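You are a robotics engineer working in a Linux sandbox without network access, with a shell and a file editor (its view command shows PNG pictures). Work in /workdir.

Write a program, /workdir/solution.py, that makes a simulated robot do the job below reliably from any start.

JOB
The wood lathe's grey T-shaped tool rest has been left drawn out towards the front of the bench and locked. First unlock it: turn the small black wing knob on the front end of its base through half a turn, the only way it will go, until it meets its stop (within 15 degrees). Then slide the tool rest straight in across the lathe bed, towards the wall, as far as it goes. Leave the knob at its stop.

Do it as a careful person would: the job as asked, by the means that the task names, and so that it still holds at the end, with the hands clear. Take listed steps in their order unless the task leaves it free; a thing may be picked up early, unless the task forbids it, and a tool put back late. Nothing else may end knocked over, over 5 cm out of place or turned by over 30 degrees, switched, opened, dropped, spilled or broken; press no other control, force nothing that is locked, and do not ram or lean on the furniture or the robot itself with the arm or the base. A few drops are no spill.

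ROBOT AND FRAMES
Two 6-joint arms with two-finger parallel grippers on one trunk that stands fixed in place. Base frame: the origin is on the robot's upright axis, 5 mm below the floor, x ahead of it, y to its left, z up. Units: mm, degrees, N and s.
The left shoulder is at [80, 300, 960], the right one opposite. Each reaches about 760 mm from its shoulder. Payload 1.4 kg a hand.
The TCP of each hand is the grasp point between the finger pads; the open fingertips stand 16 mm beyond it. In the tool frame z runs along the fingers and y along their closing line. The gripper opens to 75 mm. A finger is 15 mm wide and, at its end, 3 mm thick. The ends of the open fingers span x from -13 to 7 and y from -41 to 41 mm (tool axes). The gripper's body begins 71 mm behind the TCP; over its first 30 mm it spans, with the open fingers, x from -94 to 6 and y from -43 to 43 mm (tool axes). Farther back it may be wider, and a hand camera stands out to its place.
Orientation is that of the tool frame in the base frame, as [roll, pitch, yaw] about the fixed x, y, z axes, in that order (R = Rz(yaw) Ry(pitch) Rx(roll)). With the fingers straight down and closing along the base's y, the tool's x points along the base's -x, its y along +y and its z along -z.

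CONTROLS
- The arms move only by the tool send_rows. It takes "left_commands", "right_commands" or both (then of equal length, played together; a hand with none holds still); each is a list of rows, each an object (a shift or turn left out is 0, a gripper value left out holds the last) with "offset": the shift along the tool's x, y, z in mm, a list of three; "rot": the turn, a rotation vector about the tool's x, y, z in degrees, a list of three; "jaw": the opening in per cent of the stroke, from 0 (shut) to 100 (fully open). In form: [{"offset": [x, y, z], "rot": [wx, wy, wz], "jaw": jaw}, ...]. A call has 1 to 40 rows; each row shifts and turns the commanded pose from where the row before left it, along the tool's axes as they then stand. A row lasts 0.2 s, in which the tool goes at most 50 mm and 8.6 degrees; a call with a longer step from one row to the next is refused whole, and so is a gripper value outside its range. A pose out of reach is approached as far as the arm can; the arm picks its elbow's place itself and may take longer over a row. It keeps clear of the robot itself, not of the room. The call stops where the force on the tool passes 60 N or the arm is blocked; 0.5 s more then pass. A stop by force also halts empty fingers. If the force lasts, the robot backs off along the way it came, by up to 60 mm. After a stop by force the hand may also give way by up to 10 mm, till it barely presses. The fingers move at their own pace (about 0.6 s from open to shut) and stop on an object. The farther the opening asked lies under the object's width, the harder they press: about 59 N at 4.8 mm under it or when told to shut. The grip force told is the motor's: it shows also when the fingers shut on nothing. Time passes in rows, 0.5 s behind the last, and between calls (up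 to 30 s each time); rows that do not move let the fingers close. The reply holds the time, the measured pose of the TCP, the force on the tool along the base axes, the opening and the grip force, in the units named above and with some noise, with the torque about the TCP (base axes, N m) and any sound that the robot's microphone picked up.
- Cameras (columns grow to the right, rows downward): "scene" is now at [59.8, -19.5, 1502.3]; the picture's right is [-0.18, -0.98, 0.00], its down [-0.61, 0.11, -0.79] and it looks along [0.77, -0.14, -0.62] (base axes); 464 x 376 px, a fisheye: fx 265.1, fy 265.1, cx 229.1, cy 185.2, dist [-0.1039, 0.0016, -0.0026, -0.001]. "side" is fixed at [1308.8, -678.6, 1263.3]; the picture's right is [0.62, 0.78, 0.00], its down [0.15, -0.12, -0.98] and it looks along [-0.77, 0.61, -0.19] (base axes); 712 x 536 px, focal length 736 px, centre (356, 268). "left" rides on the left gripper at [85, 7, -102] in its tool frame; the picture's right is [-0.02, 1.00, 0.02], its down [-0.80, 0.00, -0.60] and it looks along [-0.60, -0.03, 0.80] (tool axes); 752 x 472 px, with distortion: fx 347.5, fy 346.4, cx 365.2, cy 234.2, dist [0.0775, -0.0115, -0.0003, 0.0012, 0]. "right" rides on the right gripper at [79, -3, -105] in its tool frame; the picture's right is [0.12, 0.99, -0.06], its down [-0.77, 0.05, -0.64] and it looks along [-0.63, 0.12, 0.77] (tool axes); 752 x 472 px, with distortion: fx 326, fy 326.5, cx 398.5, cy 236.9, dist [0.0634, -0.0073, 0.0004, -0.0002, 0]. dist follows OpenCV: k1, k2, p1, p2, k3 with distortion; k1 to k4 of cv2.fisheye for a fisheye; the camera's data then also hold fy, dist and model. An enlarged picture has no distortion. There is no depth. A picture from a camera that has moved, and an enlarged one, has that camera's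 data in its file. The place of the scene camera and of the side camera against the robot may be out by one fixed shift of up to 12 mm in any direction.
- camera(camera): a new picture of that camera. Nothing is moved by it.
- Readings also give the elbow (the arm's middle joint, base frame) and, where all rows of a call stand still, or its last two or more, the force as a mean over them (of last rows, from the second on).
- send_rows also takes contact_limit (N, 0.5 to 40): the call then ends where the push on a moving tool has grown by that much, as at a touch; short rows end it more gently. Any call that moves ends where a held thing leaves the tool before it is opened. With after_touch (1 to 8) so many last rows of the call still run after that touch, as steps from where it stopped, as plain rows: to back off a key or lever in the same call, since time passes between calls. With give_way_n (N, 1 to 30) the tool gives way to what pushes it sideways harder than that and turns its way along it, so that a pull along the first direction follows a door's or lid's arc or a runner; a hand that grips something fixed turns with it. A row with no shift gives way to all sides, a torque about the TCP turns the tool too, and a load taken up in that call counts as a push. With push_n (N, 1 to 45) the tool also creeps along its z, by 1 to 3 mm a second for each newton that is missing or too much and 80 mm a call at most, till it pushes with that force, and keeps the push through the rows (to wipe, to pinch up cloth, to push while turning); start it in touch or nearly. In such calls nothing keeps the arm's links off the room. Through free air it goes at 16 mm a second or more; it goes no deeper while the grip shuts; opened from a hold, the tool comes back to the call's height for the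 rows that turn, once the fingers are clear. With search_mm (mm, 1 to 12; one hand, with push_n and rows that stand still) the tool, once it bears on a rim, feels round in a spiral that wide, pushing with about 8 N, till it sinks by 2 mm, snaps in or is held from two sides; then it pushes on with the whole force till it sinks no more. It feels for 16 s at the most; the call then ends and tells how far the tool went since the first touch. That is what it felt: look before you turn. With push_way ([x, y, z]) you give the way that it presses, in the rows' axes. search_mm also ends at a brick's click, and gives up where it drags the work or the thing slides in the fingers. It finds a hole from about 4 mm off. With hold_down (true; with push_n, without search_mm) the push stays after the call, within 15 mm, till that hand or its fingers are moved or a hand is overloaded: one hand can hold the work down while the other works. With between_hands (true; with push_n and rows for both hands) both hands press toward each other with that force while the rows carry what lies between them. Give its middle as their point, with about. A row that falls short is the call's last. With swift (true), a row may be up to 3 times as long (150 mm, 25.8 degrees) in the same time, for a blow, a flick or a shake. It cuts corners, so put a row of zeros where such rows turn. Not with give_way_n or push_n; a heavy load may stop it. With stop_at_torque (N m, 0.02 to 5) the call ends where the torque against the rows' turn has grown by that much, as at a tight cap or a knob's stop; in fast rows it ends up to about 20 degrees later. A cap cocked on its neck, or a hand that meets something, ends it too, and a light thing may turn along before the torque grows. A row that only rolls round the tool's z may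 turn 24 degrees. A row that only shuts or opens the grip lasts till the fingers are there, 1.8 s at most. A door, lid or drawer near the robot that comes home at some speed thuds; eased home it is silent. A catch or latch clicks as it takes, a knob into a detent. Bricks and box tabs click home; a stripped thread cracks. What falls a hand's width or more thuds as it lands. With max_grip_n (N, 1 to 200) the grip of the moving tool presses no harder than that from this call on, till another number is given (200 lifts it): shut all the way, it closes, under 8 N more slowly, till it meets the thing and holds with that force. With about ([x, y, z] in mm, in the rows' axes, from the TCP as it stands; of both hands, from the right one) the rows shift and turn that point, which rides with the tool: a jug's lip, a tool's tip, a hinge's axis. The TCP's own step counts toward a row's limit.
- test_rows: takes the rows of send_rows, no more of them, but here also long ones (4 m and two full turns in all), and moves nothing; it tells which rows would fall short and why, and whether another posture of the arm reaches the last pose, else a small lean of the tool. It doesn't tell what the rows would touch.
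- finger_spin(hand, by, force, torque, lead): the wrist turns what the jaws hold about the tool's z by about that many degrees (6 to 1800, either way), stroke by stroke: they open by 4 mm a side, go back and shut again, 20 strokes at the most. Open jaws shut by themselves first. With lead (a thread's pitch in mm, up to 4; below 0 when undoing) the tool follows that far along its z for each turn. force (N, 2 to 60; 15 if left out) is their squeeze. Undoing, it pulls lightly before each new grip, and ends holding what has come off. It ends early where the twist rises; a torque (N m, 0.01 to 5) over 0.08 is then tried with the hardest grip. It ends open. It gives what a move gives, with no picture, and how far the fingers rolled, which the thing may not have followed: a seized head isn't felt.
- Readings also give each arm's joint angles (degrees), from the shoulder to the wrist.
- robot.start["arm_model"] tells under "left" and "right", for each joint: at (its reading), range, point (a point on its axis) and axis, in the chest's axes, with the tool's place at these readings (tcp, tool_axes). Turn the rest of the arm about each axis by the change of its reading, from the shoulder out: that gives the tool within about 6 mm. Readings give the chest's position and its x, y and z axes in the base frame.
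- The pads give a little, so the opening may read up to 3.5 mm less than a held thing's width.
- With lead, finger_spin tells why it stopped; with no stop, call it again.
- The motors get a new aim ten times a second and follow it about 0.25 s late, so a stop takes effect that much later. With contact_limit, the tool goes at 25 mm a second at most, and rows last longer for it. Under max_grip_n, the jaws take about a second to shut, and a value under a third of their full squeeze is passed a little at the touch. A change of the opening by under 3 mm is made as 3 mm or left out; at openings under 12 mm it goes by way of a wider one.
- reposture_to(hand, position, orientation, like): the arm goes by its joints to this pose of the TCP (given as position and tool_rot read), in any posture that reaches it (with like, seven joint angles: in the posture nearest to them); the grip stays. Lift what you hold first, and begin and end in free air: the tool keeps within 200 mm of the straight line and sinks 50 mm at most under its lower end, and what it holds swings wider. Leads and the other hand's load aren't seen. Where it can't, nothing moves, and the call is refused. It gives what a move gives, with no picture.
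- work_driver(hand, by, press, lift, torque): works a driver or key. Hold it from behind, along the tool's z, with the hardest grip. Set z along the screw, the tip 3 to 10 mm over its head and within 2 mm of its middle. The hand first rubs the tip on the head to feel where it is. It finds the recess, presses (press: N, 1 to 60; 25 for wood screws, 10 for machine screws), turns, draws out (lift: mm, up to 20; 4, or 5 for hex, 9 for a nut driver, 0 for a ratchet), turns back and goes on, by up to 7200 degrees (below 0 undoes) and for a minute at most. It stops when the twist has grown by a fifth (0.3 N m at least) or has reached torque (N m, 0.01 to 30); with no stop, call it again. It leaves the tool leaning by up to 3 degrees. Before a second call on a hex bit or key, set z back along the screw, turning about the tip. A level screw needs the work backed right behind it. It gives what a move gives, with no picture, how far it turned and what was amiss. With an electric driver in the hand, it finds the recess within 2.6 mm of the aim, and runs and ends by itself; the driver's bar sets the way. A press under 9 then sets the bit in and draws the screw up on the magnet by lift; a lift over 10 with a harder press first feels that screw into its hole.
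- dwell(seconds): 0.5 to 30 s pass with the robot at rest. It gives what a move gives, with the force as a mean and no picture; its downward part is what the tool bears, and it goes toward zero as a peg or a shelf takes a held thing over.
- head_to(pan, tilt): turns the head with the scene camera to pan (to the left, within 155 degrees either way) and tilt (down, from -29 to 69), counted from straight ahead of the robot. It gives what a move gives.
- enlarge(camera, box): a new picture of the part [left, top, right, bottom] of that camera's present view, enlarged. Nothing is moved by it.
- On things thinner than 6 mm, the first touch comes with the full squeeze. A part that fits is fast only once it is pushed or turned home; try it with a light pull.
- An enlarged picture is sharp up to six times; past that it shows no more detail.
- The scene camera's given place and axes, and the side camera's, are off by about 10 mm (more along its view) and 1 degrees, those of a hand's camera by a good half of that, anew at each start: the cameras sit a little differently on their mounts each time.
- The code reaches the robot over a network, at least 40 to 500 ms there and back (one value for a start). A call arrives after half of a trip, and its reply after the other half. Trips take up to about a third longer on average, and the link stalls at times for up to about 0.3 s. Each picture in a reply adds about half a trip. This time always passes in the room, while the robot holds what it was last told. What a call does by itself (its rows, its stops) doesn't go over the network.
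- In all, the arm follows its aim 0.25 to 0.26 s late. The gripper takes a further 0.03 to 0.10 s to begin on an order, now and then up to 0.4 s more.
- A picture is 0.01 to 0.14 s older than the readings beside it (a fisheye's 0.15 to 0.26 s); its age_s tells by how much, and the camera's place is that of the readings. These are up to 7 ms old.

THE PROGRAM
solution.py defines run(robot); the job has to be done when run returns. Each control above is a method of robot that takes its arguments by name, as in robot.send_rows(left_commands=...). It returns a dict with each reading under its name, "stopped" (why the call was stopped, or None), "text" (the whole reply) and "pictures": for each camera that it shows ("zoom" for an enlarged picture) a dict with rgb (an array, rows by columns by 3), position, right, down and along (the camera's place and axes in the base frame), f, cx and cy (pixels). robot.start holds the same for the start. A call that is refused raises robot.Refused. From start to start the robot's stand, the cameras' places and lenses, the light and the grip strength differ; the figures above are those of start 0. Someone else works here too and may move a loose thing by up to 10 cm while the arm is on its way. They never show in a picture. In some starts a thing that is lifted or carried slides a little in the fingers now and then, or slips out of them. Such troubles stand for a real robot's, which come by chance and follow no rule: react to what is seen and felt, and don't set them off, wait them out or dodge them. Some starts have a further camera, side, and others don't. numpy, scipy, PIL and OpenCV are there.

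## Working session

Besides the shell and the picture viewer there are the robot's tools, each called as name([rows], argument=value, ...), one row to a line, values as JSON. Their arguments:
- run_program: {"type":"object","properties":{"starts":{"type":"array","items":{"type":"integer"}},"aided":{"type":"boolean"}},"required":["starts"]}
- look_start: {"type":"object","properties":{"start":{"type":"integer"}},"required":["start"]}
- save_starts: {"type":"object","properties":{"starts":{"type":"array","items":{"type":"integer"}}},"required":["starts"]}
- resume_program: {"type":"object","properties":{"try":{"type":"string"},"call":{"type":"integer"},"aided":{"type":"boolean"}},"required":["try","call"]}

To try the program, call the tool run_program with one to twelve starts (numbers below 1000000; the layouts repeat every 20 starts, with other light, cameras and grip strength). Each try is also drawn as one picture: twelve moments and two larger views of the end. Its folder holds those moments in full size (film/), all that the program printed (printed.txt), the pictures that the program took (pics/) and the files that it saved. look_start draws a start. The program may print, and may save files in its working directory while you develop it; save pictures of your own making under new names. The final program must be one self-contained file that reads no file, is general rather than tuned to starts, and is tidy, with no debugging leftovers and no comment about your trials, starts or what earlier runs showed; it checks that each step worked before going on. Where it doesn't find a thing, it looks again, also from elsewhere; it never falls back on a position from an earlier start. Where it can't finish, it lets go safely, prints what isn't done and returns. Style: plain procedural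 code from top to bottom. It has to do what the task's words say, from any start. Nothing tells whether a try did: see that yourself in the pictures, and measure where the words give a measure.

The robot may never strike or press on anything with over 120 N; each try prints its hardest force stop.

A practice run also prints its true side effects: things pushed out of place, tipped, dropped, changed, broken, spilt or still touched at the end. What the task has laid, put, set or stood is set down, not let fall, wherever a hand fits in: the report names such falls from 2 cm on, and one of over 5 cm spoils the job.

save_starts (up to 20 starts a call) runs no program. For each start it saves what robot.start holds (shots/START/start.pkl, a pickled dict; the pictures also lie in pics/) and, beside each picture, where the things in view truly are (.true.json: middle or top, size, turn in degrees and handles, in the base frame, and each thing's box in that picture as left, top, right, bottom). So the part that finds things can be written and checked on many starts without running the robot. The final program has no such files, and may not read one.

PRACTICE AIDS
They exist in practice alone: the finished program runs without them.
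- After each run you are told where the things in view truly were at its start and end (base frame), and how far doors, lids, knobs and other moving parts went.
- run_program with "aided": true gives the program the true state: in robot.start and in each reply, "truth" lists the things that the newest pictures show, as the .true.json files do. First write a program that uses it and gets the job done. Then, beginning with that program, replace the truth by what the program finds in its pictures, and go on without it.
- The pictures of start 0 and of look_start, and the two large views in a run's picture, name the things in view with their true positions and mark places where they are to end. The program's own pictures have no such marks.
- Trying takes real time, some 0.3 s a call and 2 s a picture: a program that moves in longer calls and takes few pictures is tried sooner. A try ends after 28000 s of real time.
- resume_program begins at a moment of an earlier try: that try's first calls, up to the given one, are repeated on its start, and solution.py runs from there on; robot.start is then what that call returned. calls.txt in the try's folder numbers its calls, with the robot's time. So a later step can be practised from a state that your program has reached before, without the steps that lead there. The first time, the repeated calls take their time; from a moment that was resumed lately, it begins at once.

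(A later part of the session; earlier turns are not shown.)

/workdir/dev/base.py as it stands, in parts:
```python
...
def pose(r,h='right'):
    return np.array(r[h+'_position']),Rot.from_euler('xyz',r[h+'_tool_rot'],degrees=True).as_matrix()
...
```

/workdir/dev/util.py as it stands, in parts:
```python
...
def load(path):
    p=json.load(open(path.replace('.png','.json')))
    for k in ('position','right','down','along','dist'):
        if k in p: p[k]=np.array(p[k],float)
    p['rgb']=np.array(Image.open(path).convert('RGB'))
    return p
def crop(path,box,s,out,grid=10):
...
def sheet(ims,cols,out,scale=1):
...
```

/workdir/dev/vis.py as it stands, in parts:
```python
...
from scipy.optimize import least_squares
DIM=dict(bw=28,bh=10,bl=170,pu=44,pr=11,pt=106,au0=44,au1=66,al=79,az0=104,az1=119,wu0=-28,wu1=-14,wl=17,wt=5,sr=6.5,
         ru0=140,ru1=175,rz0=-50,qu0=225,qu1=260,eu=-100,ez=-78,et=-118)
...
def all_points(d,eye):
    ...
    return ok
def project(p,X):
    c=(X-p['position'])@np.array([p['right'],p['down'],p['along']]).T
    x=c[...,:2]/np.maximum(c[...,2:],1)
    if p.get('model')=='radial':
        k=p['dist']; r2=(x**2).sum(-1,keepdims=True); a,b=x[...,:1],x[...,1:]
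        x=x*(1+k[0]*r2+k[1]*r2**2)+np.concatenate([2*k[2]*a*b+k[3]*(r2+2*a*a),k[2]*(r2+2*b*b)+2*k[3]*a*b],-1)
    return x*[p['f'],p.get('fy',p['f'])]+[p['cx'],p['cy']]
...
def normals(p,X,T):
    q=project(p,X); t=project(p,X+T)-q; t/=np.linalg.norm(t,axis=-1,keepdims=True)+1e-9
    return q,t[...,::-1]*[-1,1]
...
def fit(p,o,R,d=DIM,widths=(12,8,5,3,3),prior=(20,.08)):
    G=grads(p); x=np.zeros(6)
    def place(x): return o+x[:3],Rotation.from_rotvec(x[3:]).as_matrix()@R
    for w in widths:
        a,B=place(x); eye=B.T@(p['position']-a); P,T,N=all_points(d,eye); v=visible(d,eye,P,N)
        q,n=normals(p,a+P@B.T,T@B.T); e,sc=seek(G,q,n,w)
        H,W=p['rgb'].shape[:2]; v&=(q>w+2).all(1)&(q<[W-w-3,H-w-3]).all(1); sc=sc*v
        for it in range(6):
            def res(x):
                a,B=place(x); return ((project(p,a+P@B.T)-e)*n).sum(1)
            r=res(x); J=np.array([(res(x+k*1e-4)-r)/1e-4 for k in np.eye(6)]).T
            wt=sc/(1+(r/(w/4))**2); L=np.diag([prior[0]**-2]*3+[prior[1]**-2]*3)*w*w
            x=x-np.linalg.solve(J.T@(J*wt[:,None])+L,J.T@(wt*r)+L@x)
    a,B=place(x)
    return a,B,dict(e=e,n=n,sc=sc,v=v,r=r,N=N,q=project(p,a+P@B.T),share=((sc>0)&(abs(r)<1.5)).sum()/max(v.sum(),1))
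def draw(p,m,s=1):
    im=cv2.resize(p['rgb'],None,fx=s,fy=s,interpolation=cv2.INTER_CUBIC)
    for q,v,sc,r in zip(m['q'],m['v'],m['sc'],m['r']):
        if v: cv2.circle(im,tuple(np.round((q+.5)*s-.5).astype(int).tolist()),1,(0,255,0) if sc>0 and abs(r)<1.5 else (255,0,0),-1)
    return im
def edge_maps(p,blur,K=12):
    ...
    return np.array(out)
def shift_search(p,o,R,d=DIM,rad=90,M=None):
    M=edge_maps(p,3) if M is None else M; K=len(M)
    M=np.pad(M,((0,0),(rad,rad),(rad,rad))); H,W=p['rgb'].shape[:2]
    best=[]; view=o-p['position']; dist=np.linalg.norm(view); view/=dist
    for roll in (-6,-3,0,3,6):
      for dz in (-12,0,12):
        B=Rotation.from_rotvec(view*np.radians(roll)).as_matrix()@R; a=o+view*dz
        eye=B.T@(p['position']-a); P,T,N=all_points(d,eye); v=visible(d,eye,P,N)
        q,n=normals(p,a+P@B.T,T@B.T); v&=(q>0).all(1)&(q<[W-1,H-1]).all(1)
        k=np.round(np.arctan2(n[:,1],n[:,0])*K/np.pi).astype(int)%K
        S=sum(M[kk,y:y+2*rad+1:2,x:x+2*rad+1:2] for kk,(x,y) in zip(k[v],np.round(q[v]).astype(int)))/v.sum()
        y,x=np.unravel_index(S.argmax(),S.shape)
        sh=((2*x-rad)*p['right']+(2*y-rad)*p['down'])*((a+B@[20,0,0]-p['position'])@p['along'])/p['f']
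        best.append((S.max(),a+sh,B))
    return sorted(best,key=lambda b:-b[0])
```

View /tmp/a.png

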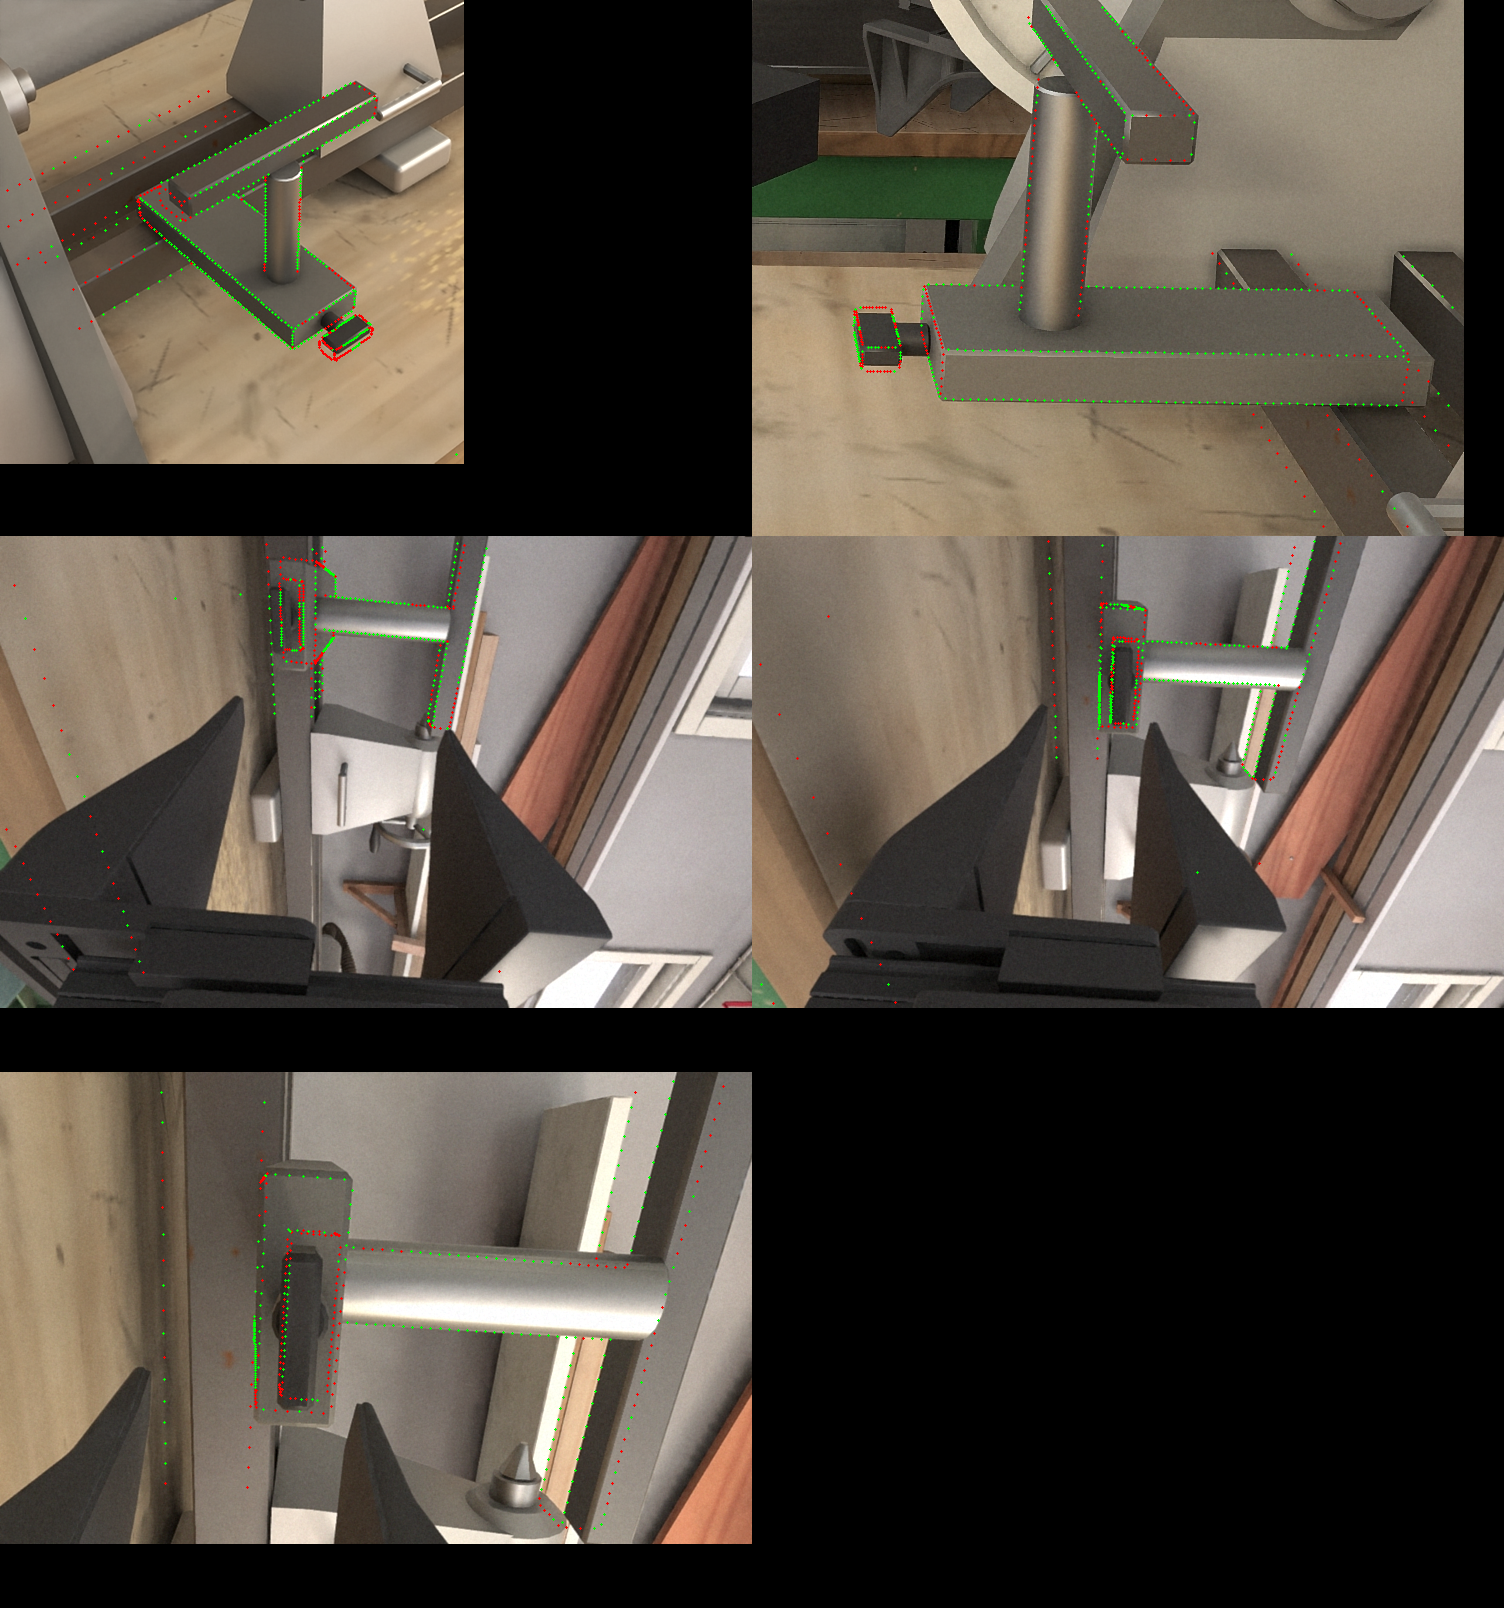

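```bash
cd /workdir/dev; cat > cal2.py <<'EOF'
from util import *; from vis import *
import pickle,sys
D=[pickle.load(open(f'/workdir/runs/005_start{s}/data.pkl','rb')) for s in (0,2,3,4,8,9,10,11)]
F=pickle.load(open('F.pkl','rb'))
for i,dd in enumerate(D):
    f=[f for f in F if f[0]==i and f[1]=='scene'][0]
    F.append((i,'mid',dd['mid']['pictures']['zoom'],f[3],f[4]))
d=dict(DIM); d.update(bl=180,wl=15,wt=4,al=75,ru0=143,ru1=170,qu0=215,qu1=245,bw=29)
def adjust(F,d,widths,fixed=('al',)):
    keys=[k for k in d if k not in fixed]; A=np.eye(len(keys))*.5; b=np.zeros(len(keys)); out=[];sh=[]
    for i,key,p,o,R in F:
        o,R,m=fit(p,o,R,d,widths); out.append((i,key,p,o,R)); sh.append(m['share'])
        eye=R.T@(p['position']-o)
        def res(x,d):
            P=all_points(d,eye)[0]; B=Rotation.from_rotvec(x[3:]).as_matrix()@R
            return ((project(p,o+x[:3]+P@B.T)-m['e'])*m['n']).sum(1)
        z=np.zeros(6); r=res(z,d)
        Jp=np.array([(res(k*1e-4,d)-r)/1e-4 for k in np.eye(6)]).T
        Jd=np.array([(res(z,{**d,k:d[k]+.01})-r)/.01 for k in keys]).T
        w=np.sqrt(m['sc']/(1+(r/(widths[-1]/3))**2))[:,None]
        if key.startswith('hand'): w=w*(m['N']!='bench')[:,None]
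        Jp,Jd,r=Jp*w,Jd*w,r*w[:,0]
        Jd=Jd-Jp@np.linalg.lstsq(Jp,Jd,rcond=None)[0]
        A+=Jd.T@Jd; b+=Jd.T@r
    dx=np.linalg.solve(A,b)
    d={**d,**{k:round(float(d[k]-x),2) for k,x in zip(keys,dx)}}
    print(round(np.mean(sh),3),d)
    return out,d
S=[f for f in F if f[1] in('scene','side','mid')]
for w in (12,12,10,8,8,6,6,4,4): S,d=adjust(S,d,(w,w))
H=[]
for i,key,p,o,R in F:
    if key.startswith('hand'):
        c=shift_search(p,D[i]['piv'],D[i]['L'],d)
        a,B,m=max((fit(p,o,R,d) for s,o,R in c[:4]),key=lambda f:f[2]['share']); H.append((i,key,p,a,B))
S+=H
for w in (5,4,4,3,3): S,d=adjust(S,d,(w,w))
sc=[]
for i,key,p,a,B in sorted(S,key=lambda f:f[:2]):
    dd=D[i]; m=fit(p,a,B,d,(3,))[2]
    k=np.linalg.norm(a-p['position'])/np.linalg.norm(dd['piv']-p['position'])
    if key in('scene','side'): sc.append(k)
    print(i,key,round(m['share'],2),(dd['L'].T@(a-dd['piv'])).round(1),Rotation.from_matrix(dd['L'].T@B).as_rotvec(degrees=True).round(1),round(k,3))
print(np.mean(sc),np.std(sc))
pickle.dump((S,d),open('S.pkl','wb'))
EOF
time python3 cal2.py | tail -52
```

```text
0.755 {'bw': 29.5, 'bh': 9.87, 'bl': 179.39, 'pu': 45.15, 'pr': 11.89, 'pt': 106.26, 'au0': 44.9, 'au1': 68.08, 'al': 75, 'az0': 104.82, 'az1': 120.54, 'wu0': -28.01, 'wu1': -13.38, 'wl': 15.59, 'wt': 3.06, 'sr': 6.5, 'ru0': 145.54, 'ru1': 170.78, 'rz0': -49.6, 'qu0': 222.32, 'qu1': 250.55, 'eu': -97.06, 'ez': -81.04, 'et': -122.19}
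0.76 {'bw': 29.55, 'bh': 9.87, 'bl': 179.52, 'pu': 45.16, 'pr': 11.92, 'pt': 106.26, 'au0': 44.9, 'au1': 68.12, 'al': 75, 'az0': 104.85, 'az1': 120.58, 'wu0': -28.04, 'wu1': -13.42, 'wl': 15.6, 'wt': 3.08, 'sr': 6.5, 'ru0': 145.69, 'ru1': 170.88, 'rz0': -49.67, 'qu0': 222.51, 'qu1': 250.8, 'eu': -97.17, 'ez': -81.2, 'et': -122.21}
0.761 {'bw': 29.56, 'bh': 9.87, 'bl': 179.63, 'pu': 45.17, 'pr': 11.93, 'pt': 106.29, 'au0': 44.9, 'au1': 68.14, 'al': 75, 'az0': 104.87, 'az1': 120.62, 'wu0': -28.06, 'wu1': -13.45, 'wl': 15.6, 'wt': 3.1, 'sr': 6.5, 'ru0': 145.8, 'ru1': 170.97, 'rz0': -49.72, 'qu0': 222.65, 'qu1': 250.96, 'eu': -97.24, 'ez': -81.29, 'et': -122.25}
0 hand0 0.74 [ 7.8 -0.3 11.4] [-1.1 -1.1 -2.6] 1.024
0 hand1 0.84 [3.2 5.4 9.7] [-0.9 -1.3 -2.7] 1.013
0 handzoom 0.67 [ 1.9  3.2 10.9] [-1.7 -0.7 -0.5] 1.008
0 mid 0.84 [10.7  3.4 -3.7] [ 0.2 -0.5  0.3] 1.01
0 scene 0.88 [10.5  3.2 -4.2] [ 0.2 -0.5  0.4] 1.01
0 side 0.66 [ 0.3 10.9  3.2] [1.4 0.  1. ] 1.009
1 hand0 0.48 [-4.9 15.5 11.1] [-5.9  0.2  2.8] 0.969
1 hand1 0.63 [-7.5 17.3  6.1] [-5.6  0.6  1.7] 0.946
1 handzoom 0.64 [-10.1  18.2   6.1] [-4.5  1.1  0.1] 0.933
1 mid 0.8 [ -7.7 -22.5 -11.7] [-0.2  0.5 -0.7] 1.021
1 scene 0.83 [ -6.5 -23.9 -13. ] [-0.1  0.5 -0.7] 1.024
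1 side 0.81 [ -0.9 -16.6   7.7] [-0.4  0.5 -0.4] 0.973
2 hand0 0.77 [-0.5  2.4 -9.4] [ 2.4  1.2 -0.4] 1.003
2 hand1 0.79 [ 0.9  2.7 -8.4] [ 2.2  1.3 -1.3] 1.004
2 handzoom 0.74 [-1.1  2.  -8.3] [2.1 1.7 0.1] 0.994
2 mid 0.73 [-0.2 -1.8 -9.2] [-0.5 -0.4  0.6] 1.009
2 scene 0.84 [  0.7  -2.7 -10. ] [-0.5 -0.3  0.6] 1.01
2 side 0.67 [-5.7 14.6  1.6] [ 0.4 -0.1 -0.6] 1.012
3 hand0 0.74 [11.4 -4.  -7.9] [-0.6 -0.3  0.3] 1.05
3 hand1 0.74 [10.1 -2.2 -6.4] [-0.8  0.5  0. ] 1.05
3 handzoom 0.79 [ 9.4 -1.1 -7.3] [-0.6 -0.  -0.5] 1.046
3 mid 0.74 [ 34.1 -17.3  -1.7] [-0.4 -0.7  0.3] 1.037
3 scene 0.84 [ 34.5 -18.   -2.4] [-0.6 -0.7  0.3] 1.038
3 side 0.7 [5.3 7.2 4.9] [ 0.4  0.  -0.3] 1.009
4 hand0 0.72 [-11.5   1.2  11.8] [-0.5 -1.4  2.4] 0.95
4 hand1 0.87 [-13.    0.5  10.8] [-0.1 -1.3  1.9] 0.938
4 handzoom 0.85 [-14.2   0.6  10.8] [ 0.  -1.2  1.9] 0.932
4 mid 0.78 [23.1  9.9 16.3] [-0.6 -1.   1. ] 0.998
4 scene 0.85 [22.9  9.5 16. ] [-0.6 -0.9  1.1] 0.998
4 side 0.8 [ 8.1 11.4 12.7] [ 0.4  0.2 -0.5] 1.006
5 hand0 0.78 [6.7 4.1 6.5] [-2.1 -1.3 -1. ] 1.02
5 hand1 0.77 [3.7 8.2 6.6] [-1.8 -1.  -1.1] 1.012
5 handzoom 0.86 [3.9 8.  8. ] [-1.9 -0.5 -1.3] 1.014
5 mid 0.75 [13.  -4.6 -2.1] [0.2 0.7 0.4] 1.014
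5 scene 0.86 [15.9 -7.7 -7.4] [-0.1  0.2  0.3] 1.022
5 side 0.74 [ 7.2 16.6  6.5] [ 0.3 -0.3  0.2] 1.014
6 hand0 0.74 [ 1.2 19.2 14.7] [-5.  -4.6  1.1] 0.991
6 hand1 0.61 [-2.1 21.9 16.7] [-5.  -2.6  0.4] 0.979
6 handzoom 0.59 [ 8.3 23.7 12.3] [-3.1 -1.1  1.1] 1.029
6 mid 0.75 [10.   8.5 -7.8] [ 0.7 -0.3  0.5] 1.01
6 scene 0.86 [10.5  8.1 -8.2] [ 0.8 -0.2  0.6] 1.011
6 side 0.71 [-2.3  1.3  0.4] [-0.6  0.4 -0.7] 1.001
7 hand0 0.74 [-6.7 -8.9 -5.5] [-2.5 -0.2  0.6] 0.982
7 hand1 0.81 [-6.  -6.4 -4.3] [-2.3 -0.2 -0.2] 0.978
7 handzoom 0.85 [-5.9 -7.2 -2.9] [-2.6  0.2  0.5] 0.979
7 mid 0.8 [11.5  8.7 19.9] [ 0.  -0.3 -0.2] 0.983
7 scene 0.84 [12.5  7.7 18.7] [-0.  -0.3 -0.2] 0.986
7 side 0.63 [10.5 -0.6  6. ] [ 0.9  0.3 -0.5] 0.99
1.0070931889223136 0.014995427191782023
real	0m43.329s
user	1m7.950s
sys	0m0.737s
```

```bash
cd /workdir/dev; python3 - <<'EOF'
s=open('vis.py').read()
a=s.index("DIM=dict"); b=s.index("def project")
s=s[:a]+'''DIM=dict(bw=30,bh=10,bl=180,pu=45,pr=12,pt=106,au0=44.5,au1=68.5,al=75,az0=104,az1=120,wu0=-28.5,wu1=-13,wl=16,wt=4,
         ru0=145,ru1=170,rz0=-50,qu0=222,qu1=250,eu=-97,ez=-80,et=-121,cbase=1,cbar=1,cwing=1.4,crail=1,cbench=1)
def parts(d,slid=0):
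    return {'base':((0,-d['bw'],-d['bh']),(d['bl'],d['bw'],d['bh'])),
            'bar':((d['au0'],-d['al'],d['az0']),(d['au1'],d['al'],d['az1'])),
            'wing':((d['wu0'],-d['wl'],-d['wt']),(d['wu1'],d['wl'],d['wt'])),
            'post':((d['pu']-d['pr'],-d['pr'],d['bh']),(d['pu']+d['pr'],d['pr'],d['pt'])),
            'rail':((d['ru0'],-110,d['rz0']),(d['ru1'],110,-d['bh'])),
            'rail2':((d['qu0'],-110,d['rz0']),(d['qu1'],110,-d['bh'])),
            'bench':((d['eu'],-200,d['et']),(600,150,d['ez']))}
def all_points(d,eye):
    P=[];T=[];N=[]
    ref=parts(DIM)
    for name,(lo,hi) in parts(d).items():
        lo,hi=np.array(lo,float),np.array(hi,float); size=np.subtract(ref[name][1],ref[name][0])
        mid,half=(lo+hi)/2,(hi-lo)/2
        step={'wing':1.5,'base':3,'bar':4,'post':3}.get(name,10)
        for ax in range(3):
            if name in('rail','rail2','bench') and ax!=1 or name=='post' and ax!=2: continue
            n=max(2,int(size[ax]/step)); t=np.eye(3)[ax]; line=mid+np.outer(np.linspace(2-half[ax],half[ax]-2,n),t)
            if name=='post':
                s=np.cross(eye-mid,t); s*=d['pr']/np.linalg.norm(s); offs=[s,-s]
            else:
                offs=[]; c=d['c'+name.strip('2')]
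                for a in (np.eye(3)[ax-1],-np.eye(3)[ax-1]):
                    for b in (np.eye(3)[ax-2],-np.eye(3)[ax-2]):
                        if name=='bench' and (a+b)[0]>0: continue
                        o=(a+b)*half; va,vb=(eye-mid-o)@a,(eye-mid-o)@b
                        offs.append(o-c*((a+b)/2 if min(va,vb)>0 else a if abs(va)>abs(vb) else b))
            for o in offs: P.append(line+o); T+=[t]*n; N+=[name]*n
    return np.vstack(P),np.array(T),np.array(N)
def visible(d,eye,P,N):
    ok=np.ones(len(P),bool); D=eye-P; D/=np.linalg.norm(D,axis=1)[:,None]
    for name,(lo,hi) in parts(d).items():
        a=(np.array(lo)-P)/D; b=(np.array(hi)-P)/D
        hit=np.maximum(np.minimum(a,b).max(1),0)+2.5<np.maximum(a,b).min(1)
        ok&=~hit|((N=='post')&(name=='post'))
    return ok
'''+s[b:]
s=s.replace("v=visible(d,eye,P,N)","v=visible(d,eye,P,N)&(np.linalg.norm(np.cross(eye-P,T),axis=1)>.3*np.linalg.norm(eye-P,axis=1))")
open('vis.py','w').write(s)
s=open('cal2.py').read()
s=s.replace("; d.update(bl=180,wl=15,wt=4,al=75,ru0=143,ru1=170,qu0=215,qu1=245,bw=29)","").replace("(12,12,10,8,8,6,6,4,4)","(10,8,6,4,4)").replace("(5,4,4,3,3)","(5,4,4,3,3,2,2)")
s=s.replace("    print(i,key,round","    if key.startswith('hand'): print(i,key,round")
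s+='''
sheet([draw(p,fit(p,a,B,d,(3,))[2]) for i,key,p,a,B in S if key=='handzoom' and i in (0,1,2,6)],2,'/tmp/a.png')
'''
open('cal2.py','w').write(s)
EOF
time python3 cal2.py | tail -27
```

```text
0.769 {'bw': 29.93, 'bh': 9.77, 'bl': 180.13, 'pu': 45.09, 'pr': 11.89, 'pt': 106.28, 'au0': 44.37, 'au1': 68.95, 'al': 75, 'az0': 104.1, 'az1': 120.97, 'wu0': -27.32, 'wu1': -12.97, 'wl': 15.47, 'wt': 3.06, 'ru0': 145.86, 'ru1': 170.68, 'rz0': -49.7, 'qu0': 222.09, 'qu1': 250.26, 'eu': -96.05, 'ez': -82.33, 'et': -123.57, 'cbase': 0.81, 'cbar': 1.61, 'cwing': -0.18, 'crail': -0.02, 'cbench': 0.71}
0.77 {'bw': 29.97, 'bh': 9.77, 'bl': 180.11, 'pu': 45.09, 'pr': 11.9, 'pt': 106.28, 'au0': 44.32, 'au1': 68.92, 'al': 75, 'az0': 104.09, 'az1': 120.97, 'wu0': -27.26, 'wu1': -12.93, 'wl': 15.45, 'wt': 3.07, 'ru0': 145.93, 'ru1': 170.4, 'rz0': -49.65, 'qu0': 222.02, 'qu1': 250.0, 'eu': -96.14, 'ez': -82.29, 'et': -123.72, 'cbase': 0.88, 'cbar': 1.62, 'cwing': -0.16, 'crail': -0.24, 'cbench': 1.19}
0 hand0 0.8 [ 4.3 -0.1 11.4] [-1.  -0.4 -3. ] 1.011
0 hand1 0.81 [ 3.5  5.4 11. ] [-0.9 -0.9 -2.8] 1.014
0 handzoom 0.85 [1.5 5.4 9.7] [-0.9 -1.3 -2.7] 1.004
1 hand0 0.54 [-7.2 16.3 12.5] [-5.9  0.7  1.8] 0.959
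1 hand1 0.69 [-10.7  17.6   6. ] [-5.5  1.2  1.9] 0.93
1 handzoom 0.66 [-8.3 18.1  6.5] [-4.6  0.7  0.1] 0.942
2 hand0 0.77 [-0.5  2.5 -9.5] [ 2.3  1.1 -0.8] 1.003
2 hand1 0.76 [-1.7  3.1 -8.5] [ 2.2  1.7 -0.9] 0.99
2 handzoom 0.8 [-1.5  2.  -8.4] [1.9 1.6 0. ] 0.992
3 hand0 0.78 [11.6 -3.9 -8. ] [-0.8 -0.4 -0. ] 1.05
3 hand1 0.76 [ 9.  -0.8 -7.5] [-0.6  0.1 -0.6] 1.043
3 handzoom 0.86 [ 8.7 -1.  -7.4] [-0.7  0.  -0.6] 1.042
4 hand0 0.74 [-9.8  1.1 13. ] [-0.5 -1.   2.6] 0.956
4 hand1 0.87 [-14.8   0.9  10.8] [-0.  -1.   1.7] 0.929
4 handzoom 0.8 [-14.9   0.7  10.7] [-0.  -1.3  1.7] 0.928
5 hand0 0.77 [6.2 4.1 6.3] [-2.1 -1.4 -1.1] 1.018
5 hand1 0.86 [4.6 7.6 8. ] [-2.  -0.6 -0.9] 1.017
5 handzoom 0.91 [3.8 8.1 8. ] [-1.9 -0.6 -1.4] 1.013
6 hand0 0.61 [10.3 19.  22.3] [-5.3 -1.6  1.5] 1.025
6 hand1 0.58 [ 4.8 22.2 11.7] [-3.7 -0.5  1.7] 1.012
6 handzoom 0.5 [19.7 21.1 17.5] [-2.9  0.6 -0.5] 1.091
7 hand0 0.75 [-6.6 -8.8 -5.6] [-2.6 -0.3  0.5] 0.983
7 hand1 0.78 [-5.8 -6.6 -4.3] [-2.4 -0.4  0.1] 0.979
7 handzoom 0.93 [-9.1 -5.5 -4.1] [-2.3  0.2 -0.3] 0.962
1.0026120347240657 0.015995434736482576
real	0m38.296s
user	0m59.550s
sys	0m0.464s
```

View /tmp/a.png

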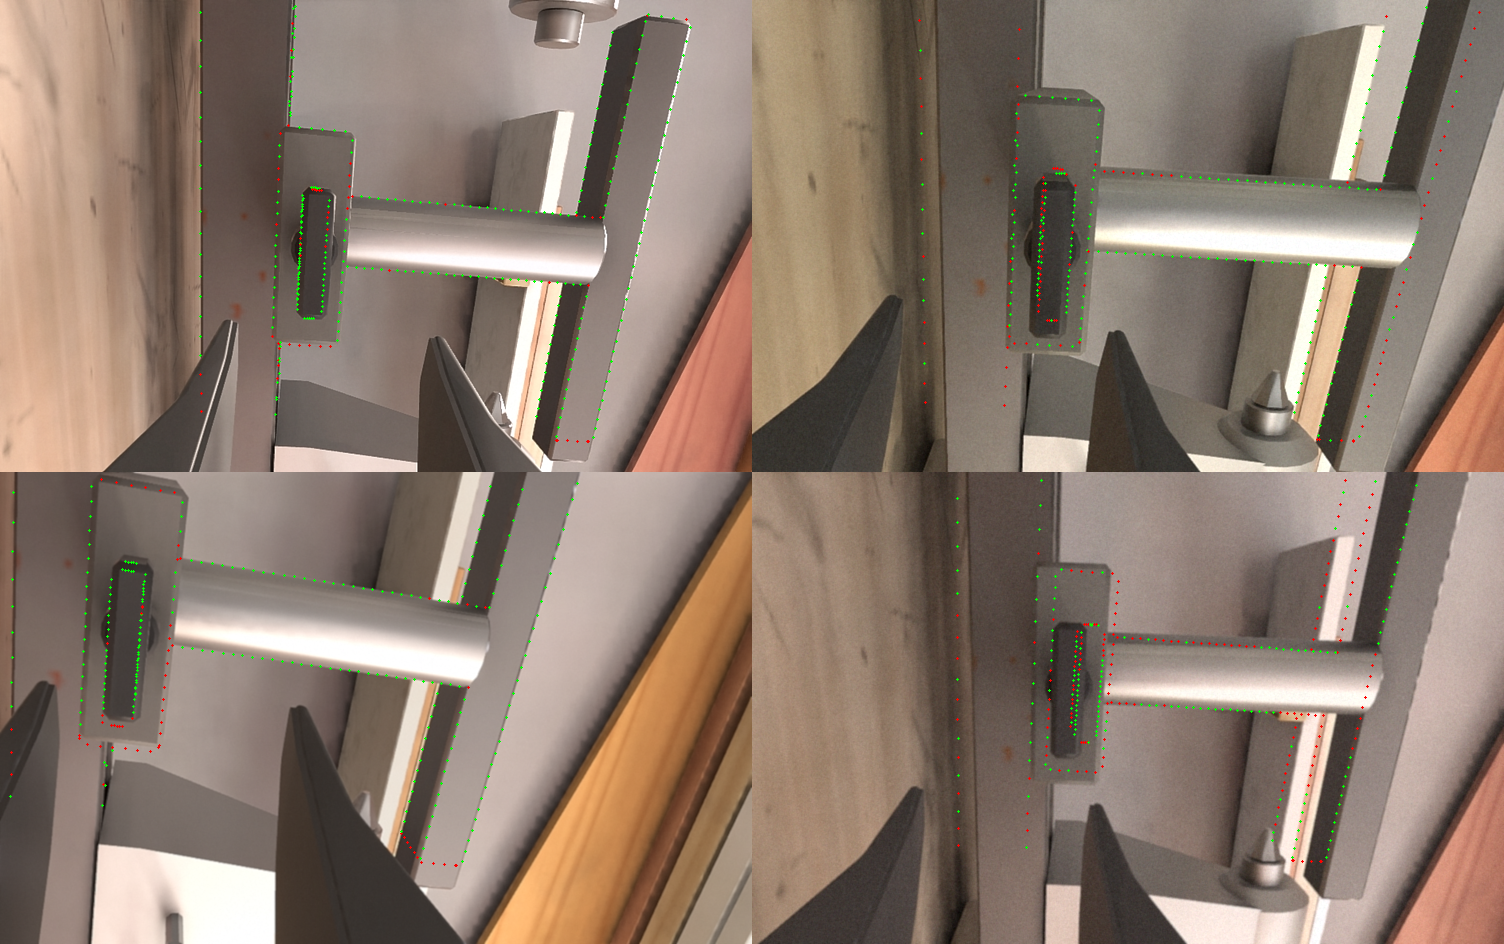

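```bash
cd /workdir/dev; python3 - <<'EOF'
s=open('vis.py').read()
s=s.replace("al=75,","al=75,ar=85,").replace("(d['au0'],-d['al']","(d['au0'],-d['ar']").replace("wu0=-28.5,wu1=-13,wl=16,wt=4","wu0=-28,wu1=-12,wl=16,wt=3.5").replace("ez=-80,et=-121","ez=-82,et=-123").replace("az1=120","az1=121").replace("cwing=1.4,crail=1","cwing=1,crail=0.5")
a=s.index("def shift_search")
s=s[:a]+'''def shift_search(p,o,R,d=DIM,rad=45,span=20,rolls=(-6,-3,0,3,6)):
    s=min(1,330/p['f']); H,W=p['rgb'].shape[:2]
    M=edge_maps({'rgb':cv2.resize(p['rgb'],None,fx=s,fy=s,interpolation=cv2.INTER_AREA)},2); K=len(M)
    M=np.pad(M,((0,0),(rad,rad+2),(rad,rad+2)))
    best=[]; c=np.array([20,0,30.]); view=o+R@c-p['position']; dist=np.linalg.norm(view); view/=dist
    for ax in (-5,0,5):
     for ay in (-5,0,5):
      for dz in (-span,-span/2,0,span/2,span):
       B0=Rotation.from_rotvec(np.radians(ax*p['right']+ay*p['down'])).as_matrix()@R; C=o+R@c+view*dz
       eye=B0.T@(p['position']-C)+c; P,T,N=all_points(d,eye); v=visible(d,eye,P,N)&(np.linalg.norm(np.cross(eye-P,T),axis=1)>.3*np.linalg.norm(eye-P,axis=1)); P,T=P[v],T[v]
       for roll in rolls:
        B=Rotation.from_rotvec(view*np.radians(roll)).as_matrix()@B0; a=C-B@c
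        q,n=normals(p,a+P@B.T,T@B.T); v=(q>0).all(1)&(q<[W-1,H-1]).all(1)
        k=np.round(np.arctan2(n[:,1],n[:,0])*K/np.pi).astype(int)%K
        S=sum(M[kk,y:y+2*rad+1:2,x:x+2*rad+1:2] for kk,(x,y) in zip(k[v],np.round(q[v]*s).astype(int)))/v.sum()
        y,x=np.unravel_index(S.argmax(),S.shape)
        t=view/(view@p['along'])+((2*x-rad)*p['right']+(2*y-rad)*p['down'])/p['f']/s; t/=np.linalg.norm(t)
        Q=Rotation.from_rotvec(np.cross(view,t)).as_matrix()
        best.append((S.max(),p['position']+Q@(a-p['position']),Q@B))
    return sorted(best,key=lambda b:-b[0])
'''
open('vis.py','w').write(s)
s=open('cal2.py').read()
s=s.replace("c[:4]","c[:10]")
open('cal2.py','w').write(s)
EOF
time python3 cal2.py | tail -26
```

```text
0.806 {'bw': 30.04, 'bh': 9.75, 'bl': 179.89, 'pu': 45.07, 'pr': 11.9, 'pt': 106.06, 'au0': 44.43, 'au1': 68.87, 'al': 75, 'ar': 84.51, 'az0': 104.15, 'az1': 120.98, 'wu0': -27.23, 'wu1': -12.76, 'wl': 15.49, 'wt': 3.07, 'ru0': 142.59, 'ru1': 172.77, 'rz0': -49.28, 'qu0': 221.68, 'qu1': 252.19, 'eu': -95.14, 'ez': -83.07, 'et': -123.09, 'cbase': 0.95, 'cbar': 1.54, 'cwing': -0.12, 'crail': 2.54, 'cbench': -1.49}
0 hand0 0.76 [ 8.5 -1.5 11.4] [-1.4 -1.2 -1.9] 1.027
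0 hand1 0.84 [3.5 5.3 9.7] [-0.9 -1.6 -2.6] 1.014
0 handzoom 0.86 [3.1 5.2 9.8] [-1.  -1.6 -2.8] 1.012
1 hand0 0.68 [-15.8  14.5   6.1] [-5.8 -1.9  3.2] 0.93
1 hand1 0.77 [-18.4  18.2   5.6] [-5.4 -3.   2.3] 0.891
1 handzoom 0.86 [-20.1  18.3   5.6] [-5.4 -2.6  2.3] 0.882
2 hand0 0.8 [-0.5  2.5 -9.5] [ 2.3  1.2 -0.7] 1.003
2 hand1 0.79 [ 0.5  2.8 -8.4] [ 2.2  1.2 -0.8] 1.001
2 handzoom 0.85 [-1.6  3.  -8.3] [ 2.2  1.7 -0.8] 0.991
3 hand0 0.77 [11.8 -4.  -8. ] [-0.8 -0.4 -0. ] 1.051
3 hand1 0.77 [ 9.8 -1.  -6.2] [-0.6  0.6 -0.6] 1.048
3 handzoom 0.89 [ 6.8 -0.8 -6.5] [-0.6  1.1 -0.6] 1.033
4 hand0 0.74 [-11.3   1.3  11.7] [-0.4 -1.6  2.5] 0.951
4 hand1 0.87 [-15.1   1.   10.8] [-0.  -0.9  1.7] 0.927
4 handzoom 0.72 [-14.9  -0.2  10.6] [-0.3 -1.2  2.5] 0.929
5 hand0 0.78 [5.6 4.3 6.4] [-2.  -1.1 -1.2] 1.016
5 hand1 0.83 [4.2 7.7 7.9] [-2.  -0.5 -0.9] 1.015
5 handzoom 0.87 [2.6 8.2 6.6] [-1.9 -1.  -1.2] 1.007
6 hand0 0.73 [ 0.8 19.1 14.4] [-5.1 -4.9  0.8] 0.99
6 hand1 0.73 [-2.2 21.5 11.7] [-4.8 -5.2  0.8] 0.976
6 handzoom 0.86 [-3.7 21.5 12.6] [-4.8 -4.3  0.7] 0.969
7 hand0 0.76 [-6.6 -8.8 -5.7] [-2.6 -0.3  0.4] 0.983
7 hand1 0.78 [-9.1 -5.6 -4.6] [-2.2  0.3 -0.4] 0.962
7 handzoom 0.9 [-8.4 -5.5 -3. ] [-2.3  0.7 -0.5] 0.965
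1.0013553517401501 0.016184820053420243
real	0m53.253s
user	1m15.551s
sys	0m0.264s
```

View /tmp/a.png

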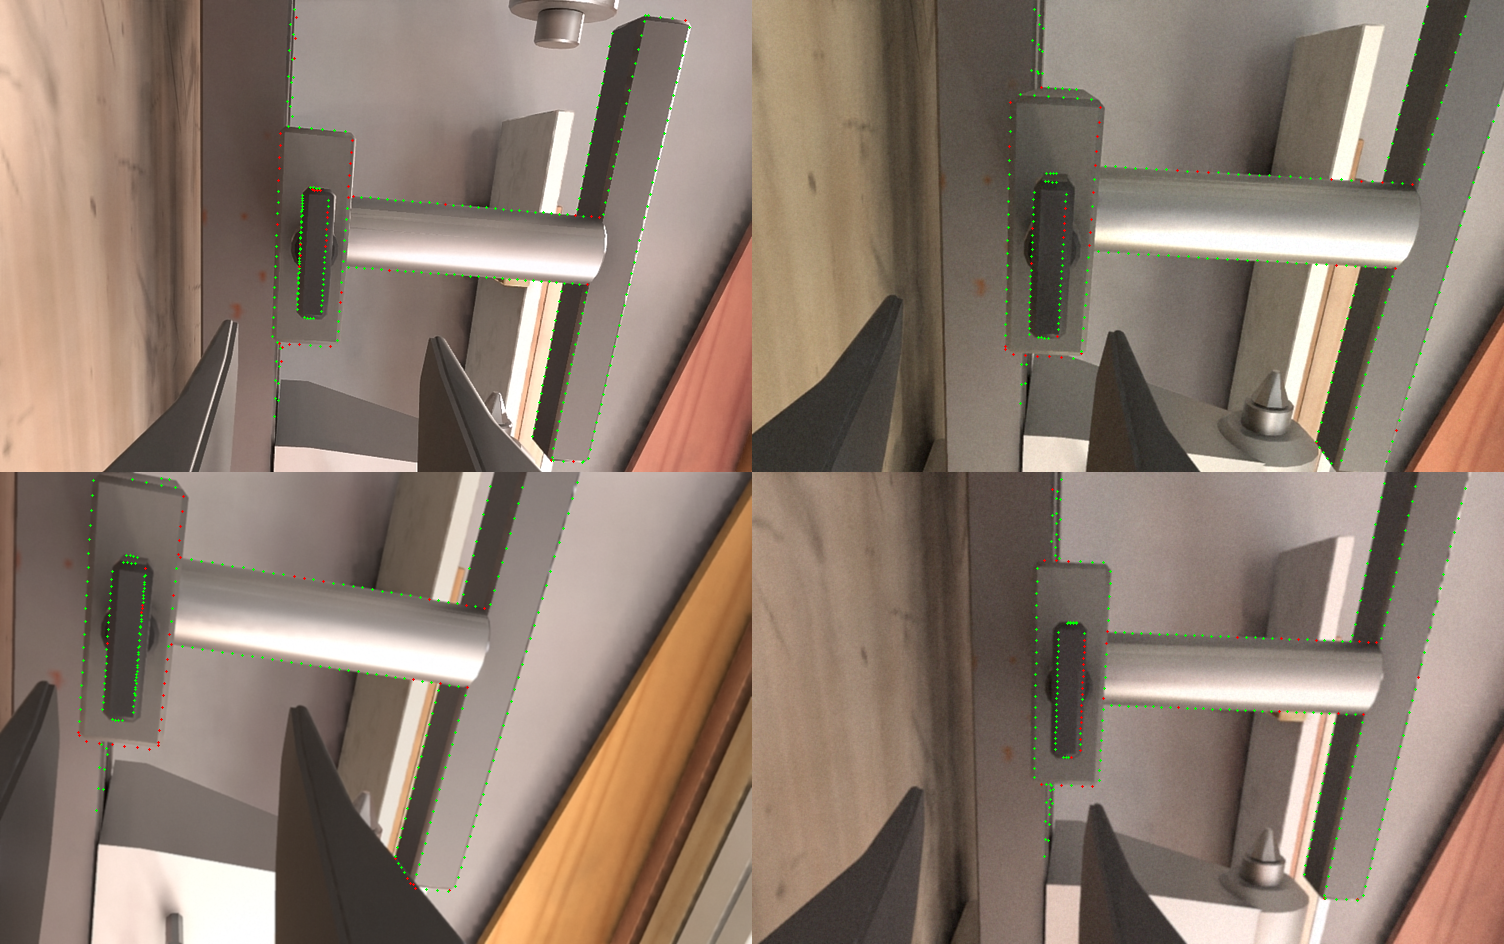

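```bash
cd /workdir/dev; cat > f1.py <<'EOF'
from util import *; from vis import *; from base import pose
import pickle
ims=[]
for s in range(20):
    d=pickle.load(open(f'/workdir/shots/{s}/start.pkl','rb')); p=d['pictures']['right']; o,R=pose(d)
    q=project(p,o+np.array([[7,-39,16],[7,39,16]])@R.T)
    print(s,(R.T@(p['position']-o)).round(),(R.T@p['along']).round(2),(R.T@p['right']).round(2),p['f'],q.round().tolist())
    im=p['rgb'].copy()
    for a in q: cv2.drawMarker(im,tuple(a.round().astype(int).tolist()),(255,0,0),0,7)
    c=q.mean(0).astype(int); ims.append(im[c[1]-40:c[1]+110,c[0]-180:c[0]+180])
sheet(ims,4,'/tmp/a.png')
crop('/workdir/runs/004_start0/pics/019_zoom.png',(220,160,420,350),4,'/tmp/b.png')
EOF
python3 f1.py
```

```text
0 [  80.   -3. -105.] [-0.63  0.12  0.77] [ 0.12  0.99 -0.06] 326.0 [[272.0, 179.0], [457.0, 192.0]]
1 [  87.   -8. -103.] [-0.58  0.04  0.82] [0.17 0.98 0.06] 315.1 [[293.0, 212.0], [462.0, 242.0]]
2 [ 77.  -2. -99.] [-0.64  0.1   0.76] [0.16 0.99 0.  ] 345.6 [[242.0, 171.0], [444.0, 200.0]]
3 [  78.   -2. -103.] [-0.66  0.13  0.74] [ 0.14  0.99 -0.05] 385.5 [[201.0, 129.0], [426.0, 151.0]]
4 [  82.  -12. -105.] [-0.67  0.03  0.74] [0.11 0.99 0.06] 324.7 [[318.0, 155.0], [498.0, 178.0]]
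5 [  86.  -13. -103.] [-0.6 -0.   0.8] [0.08 1.   0.06] 377.9 [[289.0, 210.0], [496.0, 230.0]]
6 [  77.   -3. -101.] [-0.55  0.01  0.83] [ 0.01  1.   -0.01] 380.2 [[272.0, 222.0], [491.0, 223.0]]
7 [ 78. -13. -99.] [-0.64  0.01  0.77] [0.08 1.   0.05] 303.4 [[321.0, 188.0], [498.0, 205.0]]
8 [  83.   -6. -104.] [-0.56  0.07  0.83] [0.15 0.99 0.02] 358.8 [[285.0, 210.0], [482.0, 238.0]]
9 [  80.   -1. -100.] [-0.63  0.12  0.77] [ 0.07  0.99 -0.1 ] 378.8 [[222.0, 177.0], [442.0, 179.0]]
10 [  81.   -4. -102.] [-0.62  0.1   0.78] [ 0.13  0.99 -0.03] 312.1 [[267.0, 186.0], [444.0, 203.0]]
11 [  80.   -3. -105.] [-0.54  0.09  0.84] [ 0.07  1.   -0.06] 334.8 [[263.0, 228.0], [449.0, 235.0]]
12 [  79.   -8. -105.] [-0.59  0.1   0.8 ] [ 0.05  1.   -0.08] 355.9 [[253.0, 204.0], [451.0, 205.0]]
13 [  75.  -11. -101.] [-0.67  0.    0.74] [0.09 0.99 0.07] 323.5 [[306.0, 157.0], [497.0, 179.0]]
14 [  82.   -3. -105.] [-0.62  0.05  0.78] [ 0.02  1.   -0.05] 295.6 [[279.0, 201.0], [443.0, 199.0]]
15 [  80.   -1. -101.] [-0.53  0.1   0.84] [ 0.15  0.99 -0.02] 371.3 [[232.0, 203.0], [444.0, 229.0]]
16 [  84.  -13. -101.] [-0.62  0.05  0.78] [0.1  0.99 0.02] 358.4 [[300.0, 210.0], [500.0, 229.0]]
17 [  87.  -10. -103.] [-0.58  0.03  0.81] [ 0.04  1.   -0.01] 364.6 [[302.0, 232.0], [500.0, 236.0]]
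18 [  82.   -2. -100.] [-0.67  0.01  0.75] [0.09 0.99 0.07] 350.0 [[277.0, 179.0], [476.0, 202.0]]
19 [  76.   -7. -101.] [-0.59  0.08  0.81] [ 0.13  0.99 -0.01] 359.0 [[264.0, 195.0], [470.0, 218.0]]
```

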